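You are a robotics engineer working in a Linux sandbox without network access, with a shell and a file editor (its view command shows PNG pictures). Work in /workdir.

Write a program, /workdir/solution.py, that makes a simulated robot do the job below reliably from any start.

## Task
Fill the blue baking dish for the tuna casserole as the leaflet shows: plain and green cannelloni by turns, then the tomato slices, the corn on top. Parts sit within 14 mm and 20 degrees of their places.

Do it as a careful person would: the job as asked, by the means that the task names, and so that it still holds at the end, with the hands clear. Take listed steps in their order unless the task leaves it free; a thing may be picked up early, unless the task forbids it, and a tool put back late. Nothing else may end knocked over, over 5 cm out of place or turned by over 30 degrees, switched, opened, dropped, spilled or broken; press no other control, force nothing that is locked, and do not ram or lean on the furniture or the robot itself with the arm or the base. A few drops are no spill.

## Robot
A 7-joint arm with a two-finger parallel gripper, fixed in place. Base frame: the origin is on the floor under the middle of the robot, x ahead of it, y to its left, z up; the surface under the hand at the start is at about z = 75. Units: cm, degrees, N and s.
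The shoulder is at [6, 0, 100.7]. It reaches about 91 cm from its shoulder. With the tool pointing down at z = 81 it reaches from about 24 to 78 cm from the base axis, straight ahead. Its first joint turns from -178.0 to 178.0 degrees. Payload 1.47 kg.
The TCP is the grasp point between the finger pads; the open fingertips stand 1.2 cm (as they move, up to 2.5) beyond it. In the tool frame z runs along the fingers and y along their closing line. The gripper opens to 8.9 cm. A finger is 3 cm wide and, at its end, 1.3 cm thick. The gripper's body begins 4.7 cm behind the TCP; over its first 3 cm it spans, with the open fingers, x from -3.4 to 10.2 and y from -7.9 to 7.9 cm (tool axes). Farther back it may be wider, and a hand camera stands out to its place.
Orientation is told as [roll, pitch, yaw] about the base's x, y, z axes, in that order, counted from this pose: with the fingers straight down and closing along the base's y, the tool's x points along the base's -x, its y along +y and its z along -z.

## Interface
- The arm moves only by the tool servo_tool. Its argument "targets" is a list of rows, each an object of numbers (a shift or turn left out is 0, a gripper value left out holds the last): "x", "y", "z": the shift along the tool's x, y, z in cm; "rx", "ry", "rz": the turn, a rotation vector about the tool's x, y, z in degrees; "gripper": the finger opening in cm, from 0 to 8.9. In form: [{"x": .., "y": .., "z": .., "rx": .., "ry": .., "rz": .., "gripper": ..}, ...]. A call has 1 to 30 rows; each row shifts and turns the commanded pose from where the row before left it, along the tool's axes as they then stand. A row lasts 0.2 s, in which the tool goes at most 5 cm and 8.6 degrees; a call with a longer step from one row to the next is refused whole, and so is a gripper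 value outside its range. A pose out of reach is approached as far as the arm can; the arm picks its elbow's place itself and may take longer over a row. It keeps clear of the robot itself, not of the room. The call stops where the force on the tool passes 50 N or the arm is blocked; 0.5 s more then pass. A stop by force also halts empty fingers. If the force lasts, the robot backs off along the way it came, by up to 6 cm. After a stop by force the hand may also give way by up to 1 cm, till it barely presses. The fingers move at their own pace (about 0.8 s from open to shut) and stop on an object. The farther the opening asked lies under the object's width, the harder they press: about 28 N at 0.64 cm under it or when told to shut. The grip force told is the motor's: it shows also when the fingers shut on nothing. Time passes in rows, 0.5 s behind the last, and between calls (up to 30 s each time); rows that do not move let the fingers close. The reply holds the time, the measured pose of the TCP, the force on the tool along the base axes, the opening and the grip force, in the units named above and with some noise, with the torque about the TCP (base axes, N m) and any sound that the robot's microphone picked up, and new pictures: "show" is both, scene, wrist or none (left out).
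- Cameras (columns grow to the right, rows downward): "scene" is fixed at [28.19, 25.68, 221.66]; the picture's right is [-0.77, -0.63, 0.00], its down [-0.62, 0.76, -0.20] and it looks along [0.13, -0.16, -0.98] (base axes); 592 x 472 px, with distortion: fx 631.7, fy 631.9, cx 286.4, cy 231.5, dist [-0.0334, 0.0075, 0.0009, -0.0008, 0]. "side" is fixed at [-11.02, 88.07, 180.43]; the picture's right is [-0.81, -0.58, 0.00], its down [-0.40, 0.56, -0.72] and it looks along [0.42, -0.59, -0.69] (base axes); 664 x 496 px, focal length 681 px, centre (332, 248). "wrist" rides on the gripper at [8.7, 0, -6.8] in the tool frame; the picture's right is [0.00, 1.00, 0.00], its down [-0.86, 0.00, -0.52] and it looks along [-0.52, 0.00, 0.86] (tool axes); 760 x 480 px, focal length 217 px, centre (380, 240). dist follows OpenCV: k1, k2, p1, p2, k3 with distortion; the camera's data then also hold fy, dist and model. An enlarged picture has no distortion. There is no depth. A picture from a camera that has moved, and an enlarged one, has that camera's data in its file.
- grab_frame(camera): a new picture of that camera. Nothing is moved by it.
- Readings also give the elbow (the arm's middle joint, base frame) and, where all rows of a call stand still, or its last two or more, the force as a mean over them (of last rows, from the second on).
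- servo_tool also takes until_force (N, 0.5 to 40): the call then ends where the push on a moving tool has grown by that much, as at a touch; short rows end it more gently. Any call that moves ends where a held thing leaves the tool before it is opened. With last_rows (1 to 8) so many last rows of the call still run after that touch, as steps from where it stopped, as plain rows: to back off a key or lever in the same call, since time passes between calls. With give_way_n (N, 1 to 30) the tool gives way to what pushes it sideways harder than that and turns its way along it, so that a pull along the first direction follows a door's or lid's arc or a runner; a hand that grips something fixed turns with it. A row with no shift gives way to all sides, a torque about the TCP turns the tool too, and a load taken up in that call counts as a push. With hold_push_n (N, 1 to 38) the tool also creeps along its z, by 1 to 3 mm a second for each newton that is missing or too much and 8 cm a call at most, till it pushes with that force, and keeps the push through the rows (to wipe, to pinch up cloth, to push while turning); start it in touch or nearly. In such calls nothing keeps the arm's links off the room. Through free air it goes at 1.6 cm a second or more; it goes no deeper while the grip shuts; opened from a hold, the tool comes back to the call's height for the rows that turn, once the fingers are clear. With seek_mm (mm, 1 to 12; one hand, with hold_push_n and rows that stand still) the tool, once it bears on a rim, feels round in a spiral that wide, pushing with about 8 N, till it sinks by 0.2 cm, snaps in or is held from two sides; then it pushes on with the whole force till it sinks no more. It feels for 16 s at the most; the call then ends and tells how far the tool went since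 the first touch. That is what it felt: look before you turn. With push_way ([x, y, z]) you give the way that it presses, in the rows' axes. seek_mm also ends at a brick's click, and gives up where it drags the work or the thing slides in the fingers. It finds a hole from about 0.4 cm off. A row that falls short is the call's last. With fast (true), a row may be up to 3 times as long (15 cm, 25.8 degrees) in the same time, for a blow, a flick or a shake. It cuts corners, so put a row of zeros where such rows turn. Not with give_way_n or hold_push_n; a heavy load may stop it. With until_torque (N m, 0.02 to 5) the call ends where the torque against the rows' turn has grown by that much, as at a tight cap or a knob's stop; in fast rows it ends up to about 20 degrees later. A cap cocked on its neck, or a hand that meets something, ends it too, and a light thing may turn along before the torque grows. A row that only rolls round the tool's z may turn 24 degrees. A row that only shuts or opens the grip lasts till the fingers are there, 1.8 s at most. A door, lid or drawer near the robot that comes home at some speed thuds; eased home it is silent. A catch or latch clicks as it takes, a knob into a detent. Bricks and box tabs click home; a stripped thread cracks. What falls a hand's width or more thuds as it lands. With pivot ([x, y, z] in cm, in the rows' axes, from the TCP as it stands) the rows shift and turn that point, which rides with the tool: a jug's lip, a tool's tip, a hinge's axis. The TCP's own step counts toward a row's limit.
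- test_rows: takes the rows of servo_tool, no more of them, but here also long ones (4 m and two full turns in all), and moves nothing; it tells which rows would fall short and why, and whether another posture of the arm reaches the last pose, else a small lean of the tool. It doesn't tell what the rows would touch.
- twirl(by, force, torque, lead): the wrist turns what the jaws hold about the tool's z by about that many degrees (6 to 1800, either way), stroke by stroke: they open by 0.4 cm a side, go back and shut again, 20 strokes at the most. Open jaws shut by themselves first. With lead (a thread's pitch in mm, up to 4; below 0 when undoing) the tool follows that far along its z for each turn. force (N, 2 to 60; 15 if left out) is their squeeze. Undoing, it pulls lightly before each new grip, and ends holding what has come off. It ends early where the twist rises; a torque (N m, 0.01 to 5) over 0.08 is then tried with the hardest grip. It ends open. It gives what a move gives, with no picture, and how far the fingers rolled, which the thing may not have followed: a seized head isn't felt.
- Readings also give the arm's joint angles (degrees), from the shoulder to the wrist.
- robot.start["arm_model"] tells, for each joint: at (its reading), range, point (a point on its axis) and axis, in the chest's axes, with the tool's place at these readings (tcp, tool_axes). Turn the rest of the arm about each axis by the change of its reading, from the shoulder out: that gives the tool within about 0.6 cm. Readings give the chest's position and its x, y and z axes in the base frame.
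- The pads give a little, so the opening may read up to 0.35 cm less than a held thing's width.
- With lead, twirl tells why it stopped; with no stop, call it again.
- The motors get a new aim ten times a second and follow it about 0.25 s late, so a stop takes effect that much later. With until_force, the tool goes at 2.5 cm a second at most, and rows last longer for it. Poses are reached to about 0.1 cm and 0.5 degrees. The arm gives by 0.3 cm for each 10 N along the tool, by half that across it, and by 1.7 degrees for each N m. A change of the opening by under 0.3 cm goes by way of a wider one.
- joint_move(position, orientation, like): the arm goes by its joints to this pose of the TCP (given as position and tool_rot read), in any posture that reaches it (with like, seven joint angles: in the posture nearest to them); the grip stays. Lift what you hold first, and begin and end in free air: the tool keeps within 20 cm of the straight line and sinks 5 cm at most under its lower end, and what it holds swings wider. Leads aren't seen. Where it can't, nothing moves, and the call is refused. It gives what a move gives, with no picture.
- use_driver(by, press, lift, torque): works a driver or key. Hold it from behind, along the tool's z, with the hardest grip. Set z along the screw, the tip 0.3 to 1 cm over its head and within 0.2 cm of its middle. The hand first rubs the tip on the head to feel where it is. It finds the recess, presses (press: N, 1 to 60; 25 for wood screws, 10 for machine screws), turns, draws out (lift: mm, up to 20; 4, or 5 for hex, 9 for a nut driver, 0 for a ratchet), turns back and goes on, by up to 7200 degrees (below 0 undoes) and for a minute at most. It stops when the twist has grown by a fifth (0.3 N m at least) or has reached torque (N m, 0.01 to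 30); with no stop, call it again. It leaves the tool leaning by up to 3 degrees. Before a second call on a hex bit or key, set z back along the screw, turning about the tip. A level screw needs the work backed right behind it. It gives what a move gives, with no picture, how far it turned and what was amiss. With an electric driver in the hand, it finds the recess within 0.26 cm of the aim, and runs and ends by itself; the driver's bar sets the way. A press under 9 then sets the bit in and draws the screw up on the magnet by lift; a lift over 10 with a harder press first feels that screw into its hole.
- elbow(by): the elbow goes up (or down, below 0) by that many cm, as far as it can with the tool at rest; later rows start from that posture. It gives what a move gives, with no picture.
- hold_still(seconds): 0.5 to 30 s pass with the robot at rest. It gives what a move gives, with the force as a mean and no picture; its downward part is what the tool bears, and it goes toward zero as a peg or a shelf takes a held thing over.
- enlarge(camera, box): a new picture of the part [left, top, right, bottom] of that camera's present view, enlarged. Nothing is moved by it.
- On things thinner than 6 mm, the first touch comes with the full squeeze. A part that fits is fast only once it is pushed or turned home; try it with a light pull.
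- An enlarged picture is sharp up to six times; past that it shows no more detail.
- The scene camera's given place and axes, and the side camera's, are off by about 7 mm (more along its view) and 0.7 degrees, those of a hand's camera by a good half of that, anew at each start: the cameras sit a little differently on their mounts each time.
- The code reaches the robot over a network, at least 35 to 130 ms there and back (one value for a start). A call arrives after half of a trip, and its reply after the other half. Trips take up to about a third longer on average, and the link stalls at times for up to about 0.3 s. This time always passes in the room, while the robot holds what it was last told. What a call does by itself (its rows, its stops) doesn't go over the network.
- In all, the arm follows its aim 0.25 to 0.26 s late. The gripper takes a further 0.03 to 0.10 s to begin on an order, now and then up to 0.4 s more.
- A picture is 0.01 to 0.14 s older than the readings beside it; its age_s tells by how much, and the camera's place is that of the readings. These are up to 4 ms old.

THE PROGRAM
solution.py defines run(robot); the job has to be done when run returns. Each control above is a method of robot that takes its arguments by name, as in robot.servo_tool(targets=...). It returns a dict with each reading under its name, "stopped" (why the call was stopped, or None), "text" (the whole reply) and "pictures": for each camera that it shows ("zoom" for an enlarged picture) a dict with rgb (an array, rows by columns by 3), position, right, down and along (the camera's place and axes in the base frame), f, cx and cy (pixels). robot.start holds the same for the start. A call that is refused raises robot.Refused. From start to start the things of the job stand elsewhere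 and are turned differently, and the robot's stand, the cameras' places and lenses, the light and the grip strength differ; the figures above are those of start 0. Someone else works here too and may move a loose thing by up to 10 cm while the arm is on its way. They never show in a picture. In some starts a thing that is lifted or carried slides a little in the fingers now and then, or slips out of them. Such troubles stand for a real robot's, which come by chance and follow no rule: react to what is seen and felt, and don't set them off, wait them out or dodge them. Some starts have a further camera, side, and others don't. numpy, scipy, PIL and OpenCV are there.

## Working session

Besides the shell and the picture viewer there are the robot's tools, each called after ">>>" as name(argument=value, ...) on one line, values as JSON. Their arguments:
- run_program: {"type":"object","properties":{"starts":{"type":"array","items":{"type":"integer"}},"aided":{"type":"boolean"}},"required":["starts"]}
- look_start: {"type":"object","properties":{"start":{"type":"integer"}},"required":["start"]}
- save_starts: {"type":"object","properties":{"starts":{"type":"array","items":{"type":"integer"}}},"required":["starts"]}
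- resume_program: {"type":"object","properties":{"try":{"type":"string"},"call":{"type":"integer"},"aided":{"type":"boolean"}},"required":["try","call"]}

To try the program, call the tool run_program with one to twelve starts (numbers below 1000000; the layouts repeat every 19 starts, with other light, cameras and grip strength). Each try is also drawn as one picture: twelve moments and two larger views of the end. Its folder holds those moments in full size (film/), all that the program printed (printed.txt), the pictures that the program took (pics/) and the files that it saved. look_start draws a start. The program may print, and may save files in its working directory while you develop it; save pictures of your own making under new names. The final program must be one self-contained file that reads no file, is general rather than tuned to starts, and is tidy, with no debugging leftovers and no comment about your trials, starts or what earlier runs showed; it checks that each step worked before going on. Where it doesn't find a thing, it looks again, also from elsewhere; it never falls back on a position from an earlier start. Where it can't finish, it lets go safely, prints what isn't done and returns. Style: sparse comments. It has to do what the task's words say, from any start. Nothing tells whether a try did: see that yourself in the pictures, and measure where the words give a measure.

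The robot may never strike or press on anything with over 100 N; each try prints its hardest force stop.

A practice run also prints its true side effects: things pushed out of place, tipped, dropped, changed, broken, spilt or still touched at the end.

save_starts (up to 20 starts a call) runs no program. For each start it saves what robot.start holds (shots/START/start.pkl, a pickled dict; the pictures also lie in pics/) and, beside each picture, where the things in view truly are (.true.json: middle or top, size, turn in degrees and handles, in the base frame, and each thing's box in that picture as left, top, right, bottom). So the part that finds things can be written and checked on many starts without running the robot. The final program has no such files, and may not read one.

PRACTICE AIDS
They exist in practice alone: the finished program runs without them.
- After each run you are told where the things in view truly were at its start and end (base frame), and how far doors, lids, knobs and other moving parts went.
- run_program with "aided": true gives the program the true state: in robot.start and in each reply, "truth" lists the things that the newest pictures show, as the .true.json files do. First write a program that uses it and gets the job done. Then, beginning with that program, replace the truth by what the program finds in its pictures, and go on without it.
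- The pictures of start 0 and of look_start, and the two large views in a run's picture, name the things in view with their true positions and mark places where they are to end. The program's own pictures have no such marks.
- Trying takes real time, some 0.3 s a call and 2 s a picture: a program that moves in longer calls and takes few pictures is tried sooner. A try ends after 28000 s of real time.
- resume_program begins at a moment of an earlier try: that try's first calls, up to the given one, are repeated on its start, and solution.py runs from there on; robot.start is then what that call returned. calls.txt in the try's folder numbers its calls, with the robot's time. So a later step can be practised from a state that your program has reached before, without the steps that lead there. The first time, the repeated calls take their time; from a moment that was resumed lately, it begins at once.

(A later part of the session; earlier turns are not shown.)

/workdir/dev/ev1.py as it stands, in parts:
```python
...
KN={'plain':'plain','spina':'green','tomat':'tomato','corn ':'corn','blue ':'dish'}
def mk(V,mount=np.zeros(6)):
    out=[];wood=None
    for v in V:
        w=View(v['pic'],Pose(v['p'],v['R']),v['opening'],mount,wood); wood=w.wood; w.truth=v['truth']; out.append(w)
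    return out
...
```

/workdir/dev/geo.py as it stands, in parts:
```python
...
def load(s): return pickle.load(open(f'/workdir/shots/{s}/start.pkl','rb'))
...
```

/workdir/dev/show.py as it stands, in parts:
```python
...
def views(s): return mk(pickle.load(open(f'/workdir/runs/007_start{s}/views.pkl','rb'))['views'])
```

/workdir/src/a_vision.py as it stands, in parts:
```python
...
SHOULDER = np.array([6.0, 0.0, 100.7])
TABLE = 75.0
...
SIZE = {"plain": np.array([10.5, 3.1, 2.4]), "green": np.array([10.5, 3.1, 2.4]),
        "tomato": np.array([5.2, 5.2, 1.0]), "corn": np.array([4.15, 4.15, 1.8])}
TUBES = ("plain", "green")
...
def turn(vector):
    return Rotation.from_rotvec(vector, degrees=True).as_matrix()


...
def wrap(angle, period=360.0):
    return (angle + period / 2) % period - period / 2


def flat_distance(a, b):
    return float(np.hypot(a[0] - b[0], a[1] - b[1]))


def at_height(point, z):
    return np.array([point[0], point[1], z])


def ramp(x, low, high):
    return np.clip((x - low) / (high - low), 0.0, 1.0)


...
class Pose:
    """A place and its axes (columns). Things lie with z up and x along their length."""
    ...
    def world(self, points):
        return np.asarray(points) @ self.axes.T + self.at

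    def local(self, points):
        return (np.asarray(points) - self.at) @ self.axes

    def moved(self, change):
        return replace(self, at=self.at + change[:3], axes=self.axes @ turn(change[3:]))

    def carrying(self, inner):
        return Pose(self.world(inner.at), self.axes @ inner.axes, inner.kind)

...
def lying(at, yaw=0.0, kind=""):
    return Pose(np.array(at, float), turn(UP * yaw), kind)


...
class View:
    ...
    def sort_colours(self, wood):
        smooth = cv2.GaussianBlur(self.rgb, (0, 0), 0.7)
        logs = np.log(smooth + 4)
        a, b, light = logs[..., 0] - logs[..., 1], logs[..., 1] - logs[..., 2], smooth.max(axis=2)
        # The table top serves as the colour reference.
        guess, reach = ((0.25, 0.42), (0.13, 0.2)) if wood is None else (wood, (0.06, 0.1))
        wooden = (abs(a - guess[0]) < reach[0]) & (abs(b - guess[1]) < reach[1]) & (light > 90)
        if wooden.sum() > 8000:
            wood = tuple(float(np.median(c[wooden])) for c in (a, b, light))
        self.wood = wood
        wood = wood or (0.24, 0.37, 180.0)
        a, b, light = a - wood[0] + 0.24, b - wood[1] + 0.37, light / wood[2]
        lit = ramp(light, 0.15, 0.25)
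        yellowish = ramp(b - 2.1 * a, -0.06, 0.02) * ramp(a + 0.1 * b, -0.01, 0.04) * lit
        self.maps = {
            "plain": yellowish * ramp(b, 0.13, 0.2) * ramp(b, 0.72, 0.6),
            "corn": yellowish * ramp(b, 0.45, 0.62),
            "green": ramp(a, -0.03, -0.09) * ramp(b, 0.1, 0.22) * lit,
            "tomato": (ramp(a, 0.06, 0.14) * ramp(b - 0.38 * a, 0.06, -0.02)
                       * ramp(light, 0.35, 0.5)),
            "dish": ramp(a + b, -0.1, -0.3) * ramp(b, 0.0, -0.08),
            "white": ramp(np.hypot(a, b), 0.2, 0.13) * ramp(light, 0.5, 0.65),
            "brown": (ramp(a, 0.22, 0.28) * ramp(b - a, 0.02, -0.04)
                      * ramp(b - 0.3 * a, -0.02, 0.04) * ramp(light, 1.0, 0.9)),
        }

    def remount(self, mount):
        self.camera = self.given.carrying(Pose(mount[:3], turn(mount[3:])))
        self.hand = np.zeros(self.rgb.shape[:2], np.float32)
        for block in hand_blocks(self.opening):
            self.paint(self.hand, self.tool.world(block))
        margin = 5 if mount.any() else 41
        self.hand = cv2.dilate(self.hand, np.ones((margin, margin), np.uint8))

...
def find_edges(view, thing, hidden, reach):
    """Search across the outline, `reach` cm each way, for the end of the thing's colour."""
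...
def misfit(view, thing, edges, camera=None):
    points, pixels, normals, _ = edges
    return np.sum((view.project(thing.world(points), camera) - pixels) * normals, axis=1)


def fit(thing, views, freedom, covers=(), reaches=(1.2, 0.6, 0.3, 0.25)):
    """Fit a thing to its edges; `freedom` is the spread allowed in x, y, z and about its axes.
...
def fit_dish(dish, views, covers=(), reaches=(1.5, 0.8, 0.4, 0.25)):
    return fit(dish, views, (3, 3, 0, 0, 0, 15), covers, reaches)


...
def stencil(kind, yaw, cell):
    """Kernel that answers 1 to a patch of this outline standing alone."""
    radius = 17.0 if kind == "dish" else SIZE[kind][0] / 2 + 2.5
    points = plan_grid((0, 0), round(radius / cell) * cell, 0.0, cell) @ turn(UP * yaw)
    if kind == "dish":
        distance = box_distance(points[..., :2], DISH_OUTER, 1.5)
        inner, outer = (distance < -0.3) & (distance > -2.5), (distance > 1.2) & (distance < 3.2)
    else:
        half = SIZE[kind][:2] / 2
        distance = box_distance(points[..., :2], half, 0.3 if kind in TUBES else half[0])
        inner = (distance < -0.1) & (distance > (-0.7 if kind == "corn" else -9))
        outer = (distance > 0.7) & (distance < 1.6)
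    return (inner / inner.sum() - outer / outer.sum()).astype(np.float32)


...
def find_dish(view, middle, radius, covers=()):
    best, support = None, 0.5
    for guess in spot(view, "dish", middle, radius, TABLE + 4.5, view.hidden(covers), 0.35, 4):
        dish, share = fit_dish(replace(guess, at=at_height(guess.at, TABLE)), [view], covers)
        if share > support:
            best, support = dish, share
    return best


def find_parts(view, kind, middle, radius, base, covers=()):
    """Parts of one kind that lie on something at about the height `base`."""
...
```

View /workdir/view/a.png

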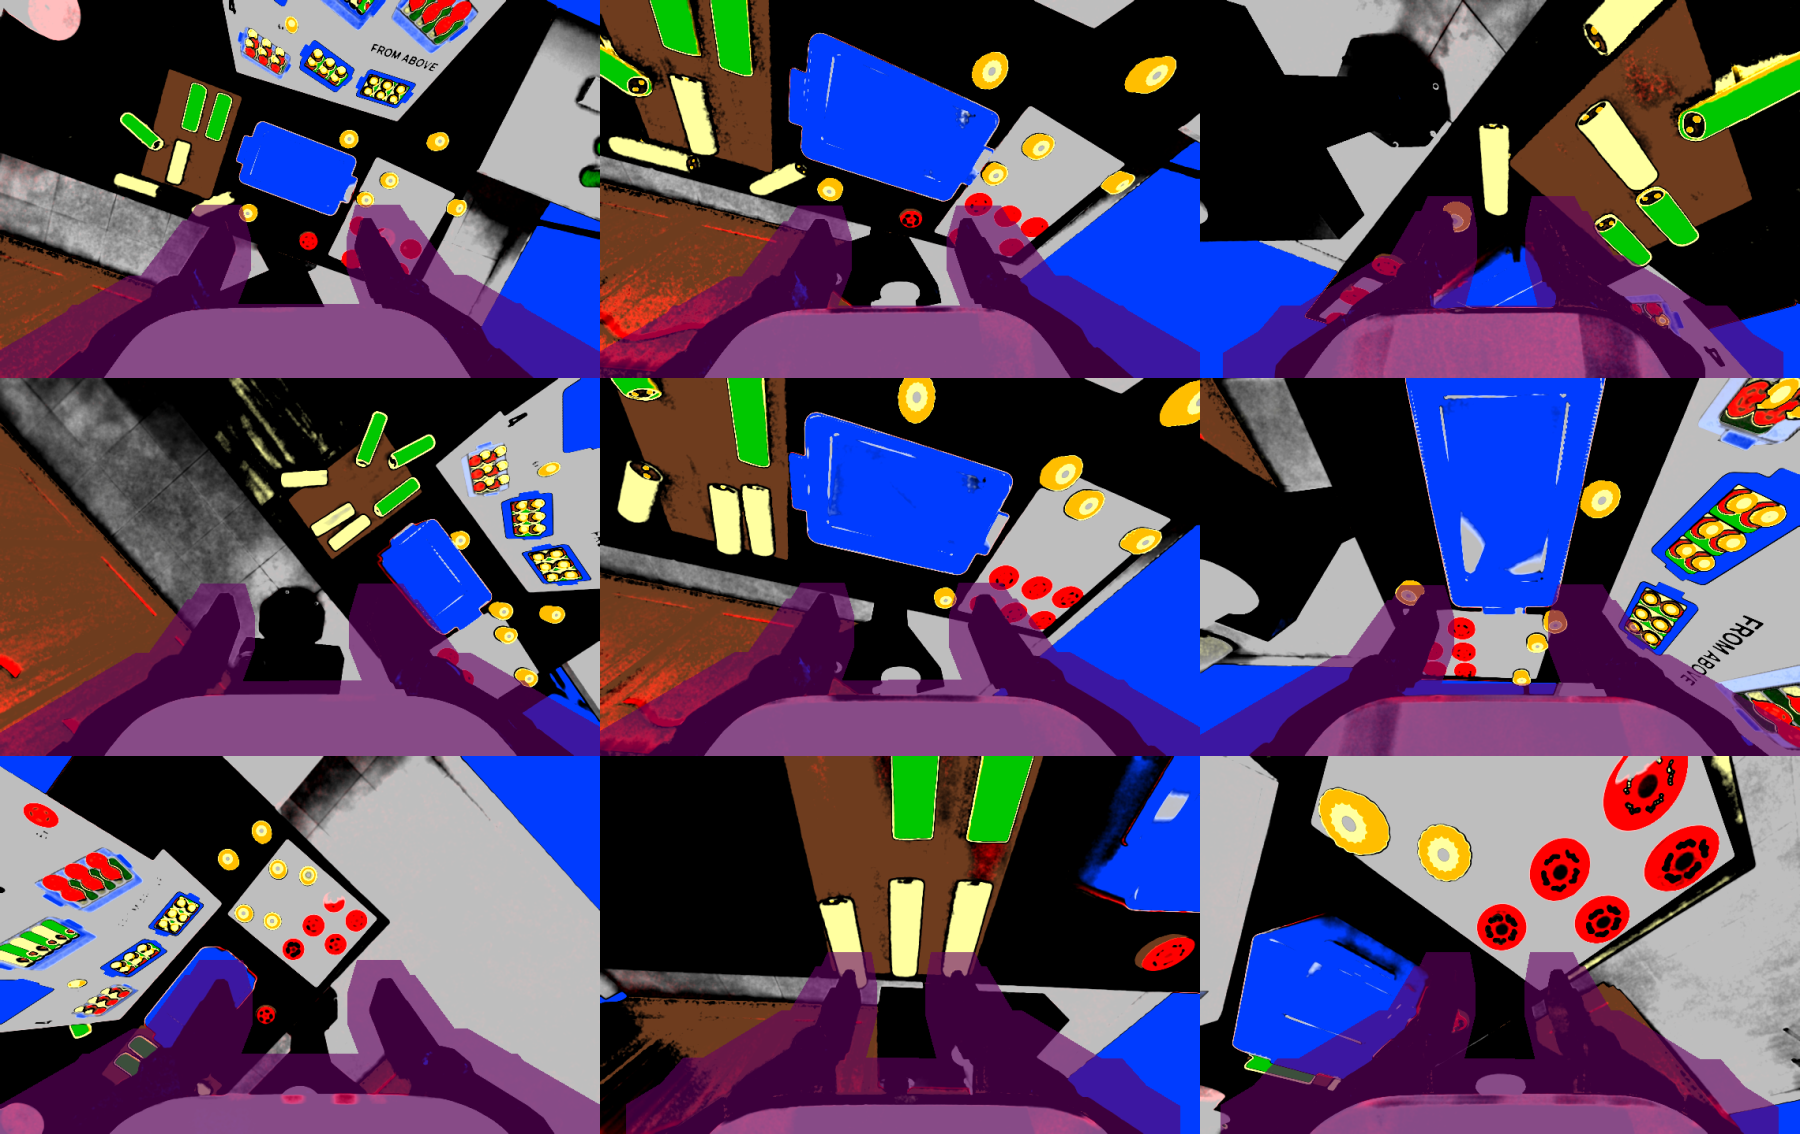

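```bash
cd /workdir; python3 - <<'E'
s=open('src/a_vision.py').read()
s=s.replace("""            "tomato": (ramp(a, 0.06, 0.14) * ramp(b - 0.38 * a, 0.06, -0.02)
                       * ramp(light, 0.35, 0.5)),""","""            "tomato": (ramp(a, 0.06, 0.14) * ramp(light, 0.3, 0.45)
                       * ramp(b - a * (0.33 + 0.3 * ramp(a, 0.55, 0.75)), 0.06, -0.02)),""")
s=s.replace("""(ramp(a, 0.22, 0.28) * ramp(b - a, 0.02, -0.04)""","""(ramp(a, 0.22, 0.28) * ramp(a, 0.7, 0.6) * ramp(b - a, 0.02, -0.04)""")
s=s.replace("""(distance > (-0.7 if kind == "corn" else -9))""","""(distance > (-9 if kind in TUBES else -0.7))""")
s=s.replace("""    return fit(dish, views, (3, 3, 0, 0, 0, 15), covers, reaches)""","""    lift = 0.0 if views[0].calibrated else 1.0
    return fit(dish, views, (3, 3, lift, 0, 0, 15), covers, reaches)""")
s=s.replace("""        margin = 5 if mount.any() else 41
""","""        self.calibrated = bool(mount.any())
        margin = 5 if self.calibrated else 41
""")
s=s.replace("""            best, support = dish, share
""","""            best, support = replace(dish, at=at_height(dish.at, TABLE)), share
""")
open('src/a_vision.py','w').write(s)
E
python3 dev/ev1.py
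cat > dev/ev2.py <<'E'
from show import *
CAL=pickle.load(open('/workdir/dev/cal.pkl','rb'))
E={}
for s,(m,dish,lf) in CAL.items():
    D=pickle.load(open(f'/workdir/runs/007_start{s}/views.pkl','rb')); W=mk(D['views'],m)
    T={(KN[t['name'][:5]],tuple(t['centre'])):t for w in W for t in w.truth if t['name'][0]!='b'}
    line=[]
    seen={}
    for i,w in enumerate(W):
        for k in SIZE:
            ps=find_parts(w,k,SHOULDER if i<3 else w.tool.at,95 if i<3 else 16,TABLE+.5,[lf])
            for p in ps:
                c=[(flat_distance(p.at,c),c,t) for (kk,c),t in T.items() if kk==k]; d,c,t=min(c,key=lambda e:e[0])
                if d<2.5:
                    E.setdefault((k,'survey' if i<3 else 'dish' if i<6 else 'hover'),[]).append([d,p.at[2]-c[2],p.tilt-t['tilt'],wrap(p.yaw-t['yaw']-90,180) if k in TUBES else 0])
                    if i<3: seen[c]=seen.get(c,0)+1
                else: line.append('%d %s %s'%(i,k,np.round(p.at,0)))
    print(s,len(T),'missed',[(k,c) for k,c in T if c not in seen],'extra',line)
for k,v in sorted(E.items()):
    v=np.array(v); print(k,len(v),'mean',v.mean(0),'sd',v.std(0),'max',abs(v).max(0))
E
cd dev; time python3 ev2.py
```

```text
19 dish [-0.07 -0.45] -0.3 moved at [] mount [-0.27 -0.16  0.07 -0.41 -0.23 -0.05] err [-0.02 -0.11] share 0.96 leaf [-0.72 -1.23] 0 0.65 t 0.4 0.3 2.0
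20 dish [-0.2   0.36] 0.7 moved at [] mount [ 0.46 -0.09 -1.23 -0.83  0.19  0.05] err [ 0.05 -0.16] share 0.98 leaf [0.13 0.21] 6 0.68 t 0.3 0.2 1.9
21 dish [-0.3  -0.13] 0.5 moved at [8] mount [-0.22 -0.69  0.37 -0.76 -0.21 -0.08] err [0.2  0.12] share 0.94 leaf [1.29 0.61] 0 0.64 t 0.4 0.3 2.0
22 dish [-0.41 -0.43] -0.3 moved at [] mount [-0.4  -0.14 -1.26 -0.44 -0.06 -0.02] err [ 0.15 -0.  ] share 0.96 leaf [ 2.31 -2.3 ] -0 0.61 t 0.3 0.3 1.7
23 dish [-0.36 -0.23] -0.0 moved at [] mount [ 0.17 -0.35 -0.8  -0.28 -0.02 -0.  ] err [ 0.03 -0.13] share 0.97 leaf [-0.67  0.37] -1 0.69 t 0.3 0.2 1.6
24 dish [-0.43  0.19] 0.5 moved at [] mount [ 0.   -0.4  -0.76 -0.45 -0.03 -0.02] err [0.01 0.11] share 0.95 leaf [0.75 0.92] -0 0.68 t 0.4 0.2 1.5
26 dish [-0.8   0.47] 0.2 moved at [] mount [ 0.3   0.06  0.1  -0.06  0.13  0.04] err [0.02 0.12] share 0.95 leaf [-0.97  1.14] -1 0.64 t 0.3 0.3 2.3
28 dish [-0.27 -0.32] -0.1 moved at [] mount [ 0.17 -0.11 -0.03 -0.16 -0.03 -0.04] err [-0.03 -0.17] share 0.97 leaf [-0.57 -0.64] -2 0.70 t 0.5 0.4 2.9
32 dish [0.44 0.28] 0.3 moved at [] mount [-0.26  0.19 -0.28 -0.62 -0.16 -0.06] err [-0.09  0.03] share 0.94 leaf [-0.03 -0.96] 0 0.69 t 0.4 0.3 2.1
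34 dish [ 0.29 -0.06] -0.6 moved at [] mount [-0.19 -0.16  0.51 -0.06 -0.01  0.  ] err [ 0.16 -0.06] share 0.96 leaf [-1.34 -0.19] -1 0.71 t 0.4 0.3 2.0
36 dish [0.08 0.15] -0.0 moved at [] mount [-0.18 -0.15  0.09 -0.72 -0.11 -0.03] err [-0.    0.22] share 0.97 leaf [0.6  0.73] -1 0.53 t 0.5 0.3 1.3
37 dish [-0.15 -0.19] 1.1 moved at [] mount [ 0.07 -0.57  0.43 -0.57 -0.05 -0.03] err [0.05 0.07] share 0.93 leaf [0.77 0.88] -1 0.69 t 0.3 0.2 1.3
19 15 missed [('tomato', (27.6, -36.7, 76.0))] extra ['0 tomato [ 41. -36.  76.]', '0 corn [ 48. -33.  76.]', '0 corn [ 60. -34.  76.]', '1 green [66. 31. 77.]', '1 tomato [ 41. -35.  76.]', '1 corn [ 60. -33.  76.]', '1 corn [ 48. -32.  76.]', '2 corn [ 60. -34.  76.]', '7 plain [48. 35. 77.]', '11 tomato [ 41. -35.  76.]']
20 15 missed [] extra ['0 tomato [47. 15. 76.]', '0 corn [62. 21. 76.]', '0 corn [63. 39. 76.]', '1 tomato [46. 15. 76.]', '1 corn [63. 39. 75.]', '1 corn [61. 21. 76.]', '2 plain [ 5. 66. 77.]', '2 corn [63. 40. 76.]', '2 corn [62. 21. 76.]', '9 tomato [47. 15. 76.]']
21 15 missed [] extra ['0 tomato [ 37. -55.  76.]', '0 corn [ 46. -55.  76.]', '0 corn [ 56. -43.  76.]', '1 green [52. 14. 77.]', '1 tomato [ 37. -54.  75.]', '1 corn [ 46. -54.  76.]', '1 corn [ 56. -43.  76.]', '2 plain [41. 12. 77.]', '2 tomato [ 37. -56.  76.]', '2 corn [ 46. -56.  76.]', '2 corn [ 56. -44.  76.]', '2 corn [69. 76. 76.]', '6 green [51. 10. 76.]']
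22 15 missed [] extra ['0 tomato [ 40. -38.  76.]', '0 corn [ 65. -39.  76.]', '0 corn [ 68. -27.  76.]', '1 tomato [ 41. -37.  76.]', '1 corn [ 68. -26.  76.]', '1 corn [ 65. -39.  75.]', '2 plain [39. 27. 77.]', '2 corn [ 68. -26.  76.]', '2 corn [ 66. -39.  76.]', '6 green [54. 28. 77.]', '7 plain [46. 33. 77.]', '8 plain [39. 27. 77.]', '9 tomato [ 41. -38.  76.]', '10 tomato [ 41. -37.  76.]']
23 15 missed [] extra ['0 tomato [66. -2. 76.]', '0 corn [76. 20. 76.]', '0 corn [79. 30. 76.]', '1 tomato [66. -1. 76.]', '1 corn [76. 20. 76.]', '1 corn [79. 30. 76.]', '2 tomato [66. -2. 76.]', '2 corn [76. 20. 76.]', '2 corn [79. 30. 76.]', '8 tomato [66. -1. 76.]']
24 15 missed [] extra ['0 tomato [ 41. -55.  76.]', '0 corn [ 71. -43.  76.]', '0 corn [ 72. -55.  76.]', '1 tomato [ 41. -54.  76.]', '1 corn [ 71. -42.  76.]', '1 corn [ 72. -55.  76.]', '2 tomato [ 41. -55.  76.]', '2 corn [ 72. -55.  76.]', '2 corn [69. 75. 77.]', '10 tomato [ 41. -54.  76.]']
26 15 missed [] extra ['0 tomato [ 40. -33.  76.]', '0 corn [ 73. -23.  76.]', '0 corn [ 48. -36.  76.]', '1 tomato [ 41. -32.  76.]', '1 corn [ 73. -23.  75.]', '1 corn [ 49. -36.  76.]', '2 corn [ 73. -23.  76.]', '6 green [56. 40. 77.]', '10 tomato [ 41. -32.  76.]']
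28 15 missed [] extra ['0 tomato [63.  8. 76.]', '0 corn [58. 25. 76.]', '0 corn [55. 36. 75.]', '1 tomato [63.  9. 76.]', '1 corn [57. 26. 76.]', '1 corn [54. 36. 75.]', '2 plain [15. 52. 77.]', '2 tomato [63.  8. 76.]', '2 corn [58. 25. 76.]', '2 corn [54. 36. 76.]', '5 corn [55. 36. 76.]', '10 tomato [63.  9. 76.]']
32 15 missed [] extra ['0 tomato [54. 14. 76.]', '0 corn [65. 23. 76.]', '0 corn [31. 26. 76.]', '1 tomato [54. 15. 76.]', '1 corn [31. 27. 76.]', '1 corn [65. 23. 76.]', '2 plain [17. 61. 77.]', '2 corn [66. 23. 76.]', '6 tomato [54. 14. 76.]', '7 tomato [54. 15. 76.]', '7 corn [31. 27. 76.]']
34 15 missed [] extra ['0 tomato [62. 16. 76.]', '0 corn [72. 25. 76.]', '0 corn [83. 38. 76.]', '1 tomato [62. 17. 76.]', '1 corn [83. 38. 76.]', '1 corn [72. 25. 76.]', '2 tomato [63. 16. 76.]', '2 corn [72. 24. 76.]', '2 corn [82. 38. 76.]', '6 plain [17. 66. 76.]', '7 tomato [62. 16. 76.]', '8 tomato [62. 16. 76.]']
36 15 missed [] extra ['0 tomato [ 38. -49.  75.]', '0 corn [ 47. -49.  76.]', '0 corn [ 64. -38.  76.]', '1 tomato [ 39. -48.  76.]', '1 corn [ 48. -49.  76.]', '1 corn [ 64. -38.  76.]', '2 plain [39. 12. 77.]', '2 plain [39. 19. 77.]', '2 tomato [ 38. -49.  76.]', '2 corn [ 47. -50.  76.]', '2 corn [69. 80. 77.]', '2 corn [ 64. -38.  76.]', '10 tomato [ 39. -49.  76.]']
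37 15 missed [] extra ['0 tomato [63.  2. 76.]', '0 corn [73. 30. 76.]', '0 corn [76. 11. 76.]', '1 tomato [62.  2. 76.]', '1 corn [76. 12. 76.]', '1 corn [73. 31. 76.]', '2 plain [19. 47. 77.]', '2 tomato [63.  2. 76.]', '2 corn [73. 31. 76.]', '2 corn [77. 11. 76.]', '9 tomato [62.  2. 76.]']
('corn', 'dish') 32 mean [ 0.32 -0.31  2.12  0.  ] sd [0.2  0.15 1.18 0.  ] max [0.78 0.63 5.68 0.  ]
('corn', 'hover') 44 mean [ 0.22 -0.21  1.32  0.  ] sd [0.11 0.19 0.75 0.  ] max [0.6  0.56 3.26 0.  ]
('corn', 'survey') 136 mean [ 0.52 -0.52  2.48  0.  ] sd [0.34 0.34 2.25 0.  ] max [ 1.7   1.26 10.12  0.  ]
('green', 'dish') 7 mean [ 0.22 -0.04  1.24  0.78] sd [0.11 0.15 0.66 1.09] max [0.48 0.31 2.42 2.35]
('green', 'hover') 34 mean [ 0.36 -0.38 -0.13  0.37] sd [0.45 0.36 3.21 1.87] max [2.02 1.87 8.37 7.48]
('green', 'survey') 98 mean [ 0.54 -0.49  0.15  0.08] sd [0.43 0.31 3.17 2.93] max [ 2.37  1.16 10.09 21.99]
('plain', 'dish') 7 mean [  0.32  -0.12 -75.91   0.73] sd [ 0.13  0.26 88.51  0.67] max [  0.51   0.45 178.81   1.8 ]
('plain', 'hover') 61 mean [ 0.24 -0.16 -9.41  0.06] sd [ 0.22  0.23 38.9   1.29] max [  0.91   1.18 178.57   5.88]
('plain', 'survey') 77 mean [ 0.52 -0.3  -8.32 -0.05] sd [ 0.4   0.29 35.06  3.47] max [  2.21   0.99 179.27  26.16]
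('tomato', 'dish') 12 mean [ 0.59 -0.41  0.52  0.  ] sd [0.22 0.23 3.12 0.  ] max [0.82 0.66 7.83 0.  ]
('tomato', 'hover') 102 mean [ 0.28 -0.3   0.54  0.  ] sd [0.15 0.14 2.44 0.  ] max [ 0.69  0.53 13.73  0.  ]
('tomato', 'survey') 123 mean [ 0.54 -0.54  0.71  0.  ] sd [0.3  0.22 2.71 0.  ] max [ 1.53  1.29 13.7   0.  ]
real	1m46.474s
user	1m46.186s
sys	0m1.371s
```

```bash
cd /workdir/dev; cat > shapefit.py <<'E'
from show import *
import a_vision as av
CAL=pickle.load(open('/workdir/dev/cal.pkl','rb'))
# per kind: scale along the local axes (+ height shift for the dish); per start: mount
data=[]
for s,(m,dish,lf) in CAL.items():
    D=pickle.load(open(f'/workdir/runs/007_start{s}/views.pkl','rb')); W=mk(D['views'],m)
    for i,w in enumerate(W):
        if i<3: continue
        for t in w.truth:
            k=KN[t['name'][:5]]
            if 2<t['tilt']<178 or flat_distance(t['centre'],w.tool.at)>14: continue
            c=np.array(t['centre'])
            if k=='dish':
                if i>5: continue
                c[2]=75
            P=lying(c,t['yaw']+(90 if k in TUBES else 0),k)
            q,sh=(fit_dish if k=='dish' else fit_part)(P,[w])
            if sh<.7: continue
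            e=find_edges(w,q,w.hand,.25); r=misfit(w,q,e); g=abs(r)<2
            pts=P.local(q.world(e[0][g])-q.at+P.at) if k not in TUBES and k!='dish' else e[0][g]
            if k in ('tomato','corn'): pts=e[0][g]
            data.append((s,w.given,w.focal,w.centre,k,P,pts,e[1][g],e[2][g],(s,k,tuple(c))))
S=list(CAL); KK=['dish','plain','green','tomato','corn']; O=sorted({d[-1] for d in data})
print(len(data),len(O))
def res(v,parts=False):
    out=[]
    for s,given,f,c,k,P,pts,px,n,o in data:
        m=v[15+6*S.index(s):][:6]; sc=v[3*KK.index(k):][:3].copy(); d=v[15+6*len(S)+4*O.index(o):][:4]
        if k in ('tomato','corn'): sc[1]=sc[0]
        ref=np.array([12.1,7.4,5.9]) if k=='dish' else SIZE[k]/2
        q=given.carrying(Pose(m[:3],turn(m[3:]))).local(P.moved(np.r_[d[:3],0,0,d[3]]).world(pts*(1+sc/ref)))
        out.append(np.sum((c+f*q[:,:2]/q[:,2:]-px)*n,1)*.4)
    if parts: return out
    return np.r_[np.concatenate(out),v[:15]/1.,(v[15+6*len(S):].reshape(-1,4)/[.05,.05,.03,.4]).ravel()]
v0=np.r_[np.zeros(15),np.concatenate([CAL[s][0] for s in S]),np.zeros(4*len(O))]
from scipy.sparse import lil_matrix
n=len(res(v0)); J=lil_matrix((n,len(v0)),dtype=int); i=0
for d in data:
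    L=len(d[6]); 
    for a,b in ((3*KK.index(d[4]),3),(15+6*S.index(d[0]),6),(15+6*len(S)+4*O.index(d[-1]),4)): J[i:i+L,a:a+b]=1
    i+=L
for j in list(range(15))+list(range(15+6*len(S),len(v0))): J[i,j]=1; i+=1
r=least_squares(res,v0,jac_sparsity=J,x_scale='jac',max_nfev=30); v=r.x
for j,k in enumerate(KK): print(k,v[3*j:3*j+3], 'rms',np.sqrt(np.mean(np.concatenate([o for o,d in zip(res(v,True),data) if d[4]==k])**2))/.4)
for j,s in enumerate(S): print(s,v[15+6*j:][:6],CAL[s][0]-v[15+6*j:][:6])
pickle.dump({s:v[15+6*j:][:6] for j,s in enumerate(S)},open('truemount.pkl','wb'))
E
time python3 shapefit.py
```

```text
201 109
dish [-0.05 -0.05  0.05] rms 0.7805139872960104
plain [ 0.01 -0.02 -0.04] rms 0.6051451270894752
green [ 0.02 -0.02 -0.12] rms 0.47707101573792127
tomato [-0.04  0.   -0.02] rms 0.44836506717720964
corn [-0.05  0.    0.  ] rms 0.5164043021723267
19 [-0.42 -0.09  0.14 -0.24  0.08 -0.17] [ 0.15 -0.07 -0.07 -0.17 -0.3   0.12]
20 [ 0.38 -0.09 -1.15 -0.76  0.27  0.36] [ 0.08 -0.01 -0.08 -0.06 -0.08 -0.31]
21 [-0.15 -0.43  0.52 -0.31 -0.33  0.13] [-0.08 -0.26 -0.14 -0.45  0.12 -0.21]
22 [-0.34 -0.02 -1.13 -0.18 -0.22  0.11] [-0.06 -0.11 -0.13 -0.26  0.16 -0.13]
23 [-0.   -0.24 -0.7   0.    0.3  -0.03] [ 0.17 -0.11 -0.1  -0.28 -0.32  0.02]
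24 [-0.01 -0.46 -0.72 -0.52 -0.06  0.39] [ 0.01  0.06 -0.04  0.07  0.03 -0.41]
26 [0.33 0.1  0.19 0.09 0.14 0.11] [-0.03 -0.03 -0.09 -0.15 -0.01 -0.07]
28 [ 0.13 -0.22 -0.03 -0.36  0.09 -0.27] [ 0.03  0.11 -0.01  0.2  -0.12  0.23]
32 [-0.23  0.15 -0.23 -0.66 -0.24 -0.05] [-0.03  0.04 -0.05  0.04  0.07 -0.  ]
34 [-0.47 -0.02  0.57  0.2   0.64 -0.32] [ 0.28 -0.14 -0.06 -0.26 -0.65  0.32]
36 [-0.26  0.07  0.26 -0.18  0.33 -0.32] [ 0.09 -0.21 -0.17 -0.54 -0.44  0.29]
37 [ 0.   -0.43  0.5  -0.32  0.06  0.08] [ 0.07 -0.14 -0.07 -0.25 -0.11 -0.11]
real	0m15.093s
user	0m14.291s
sys	0m1.176s
```

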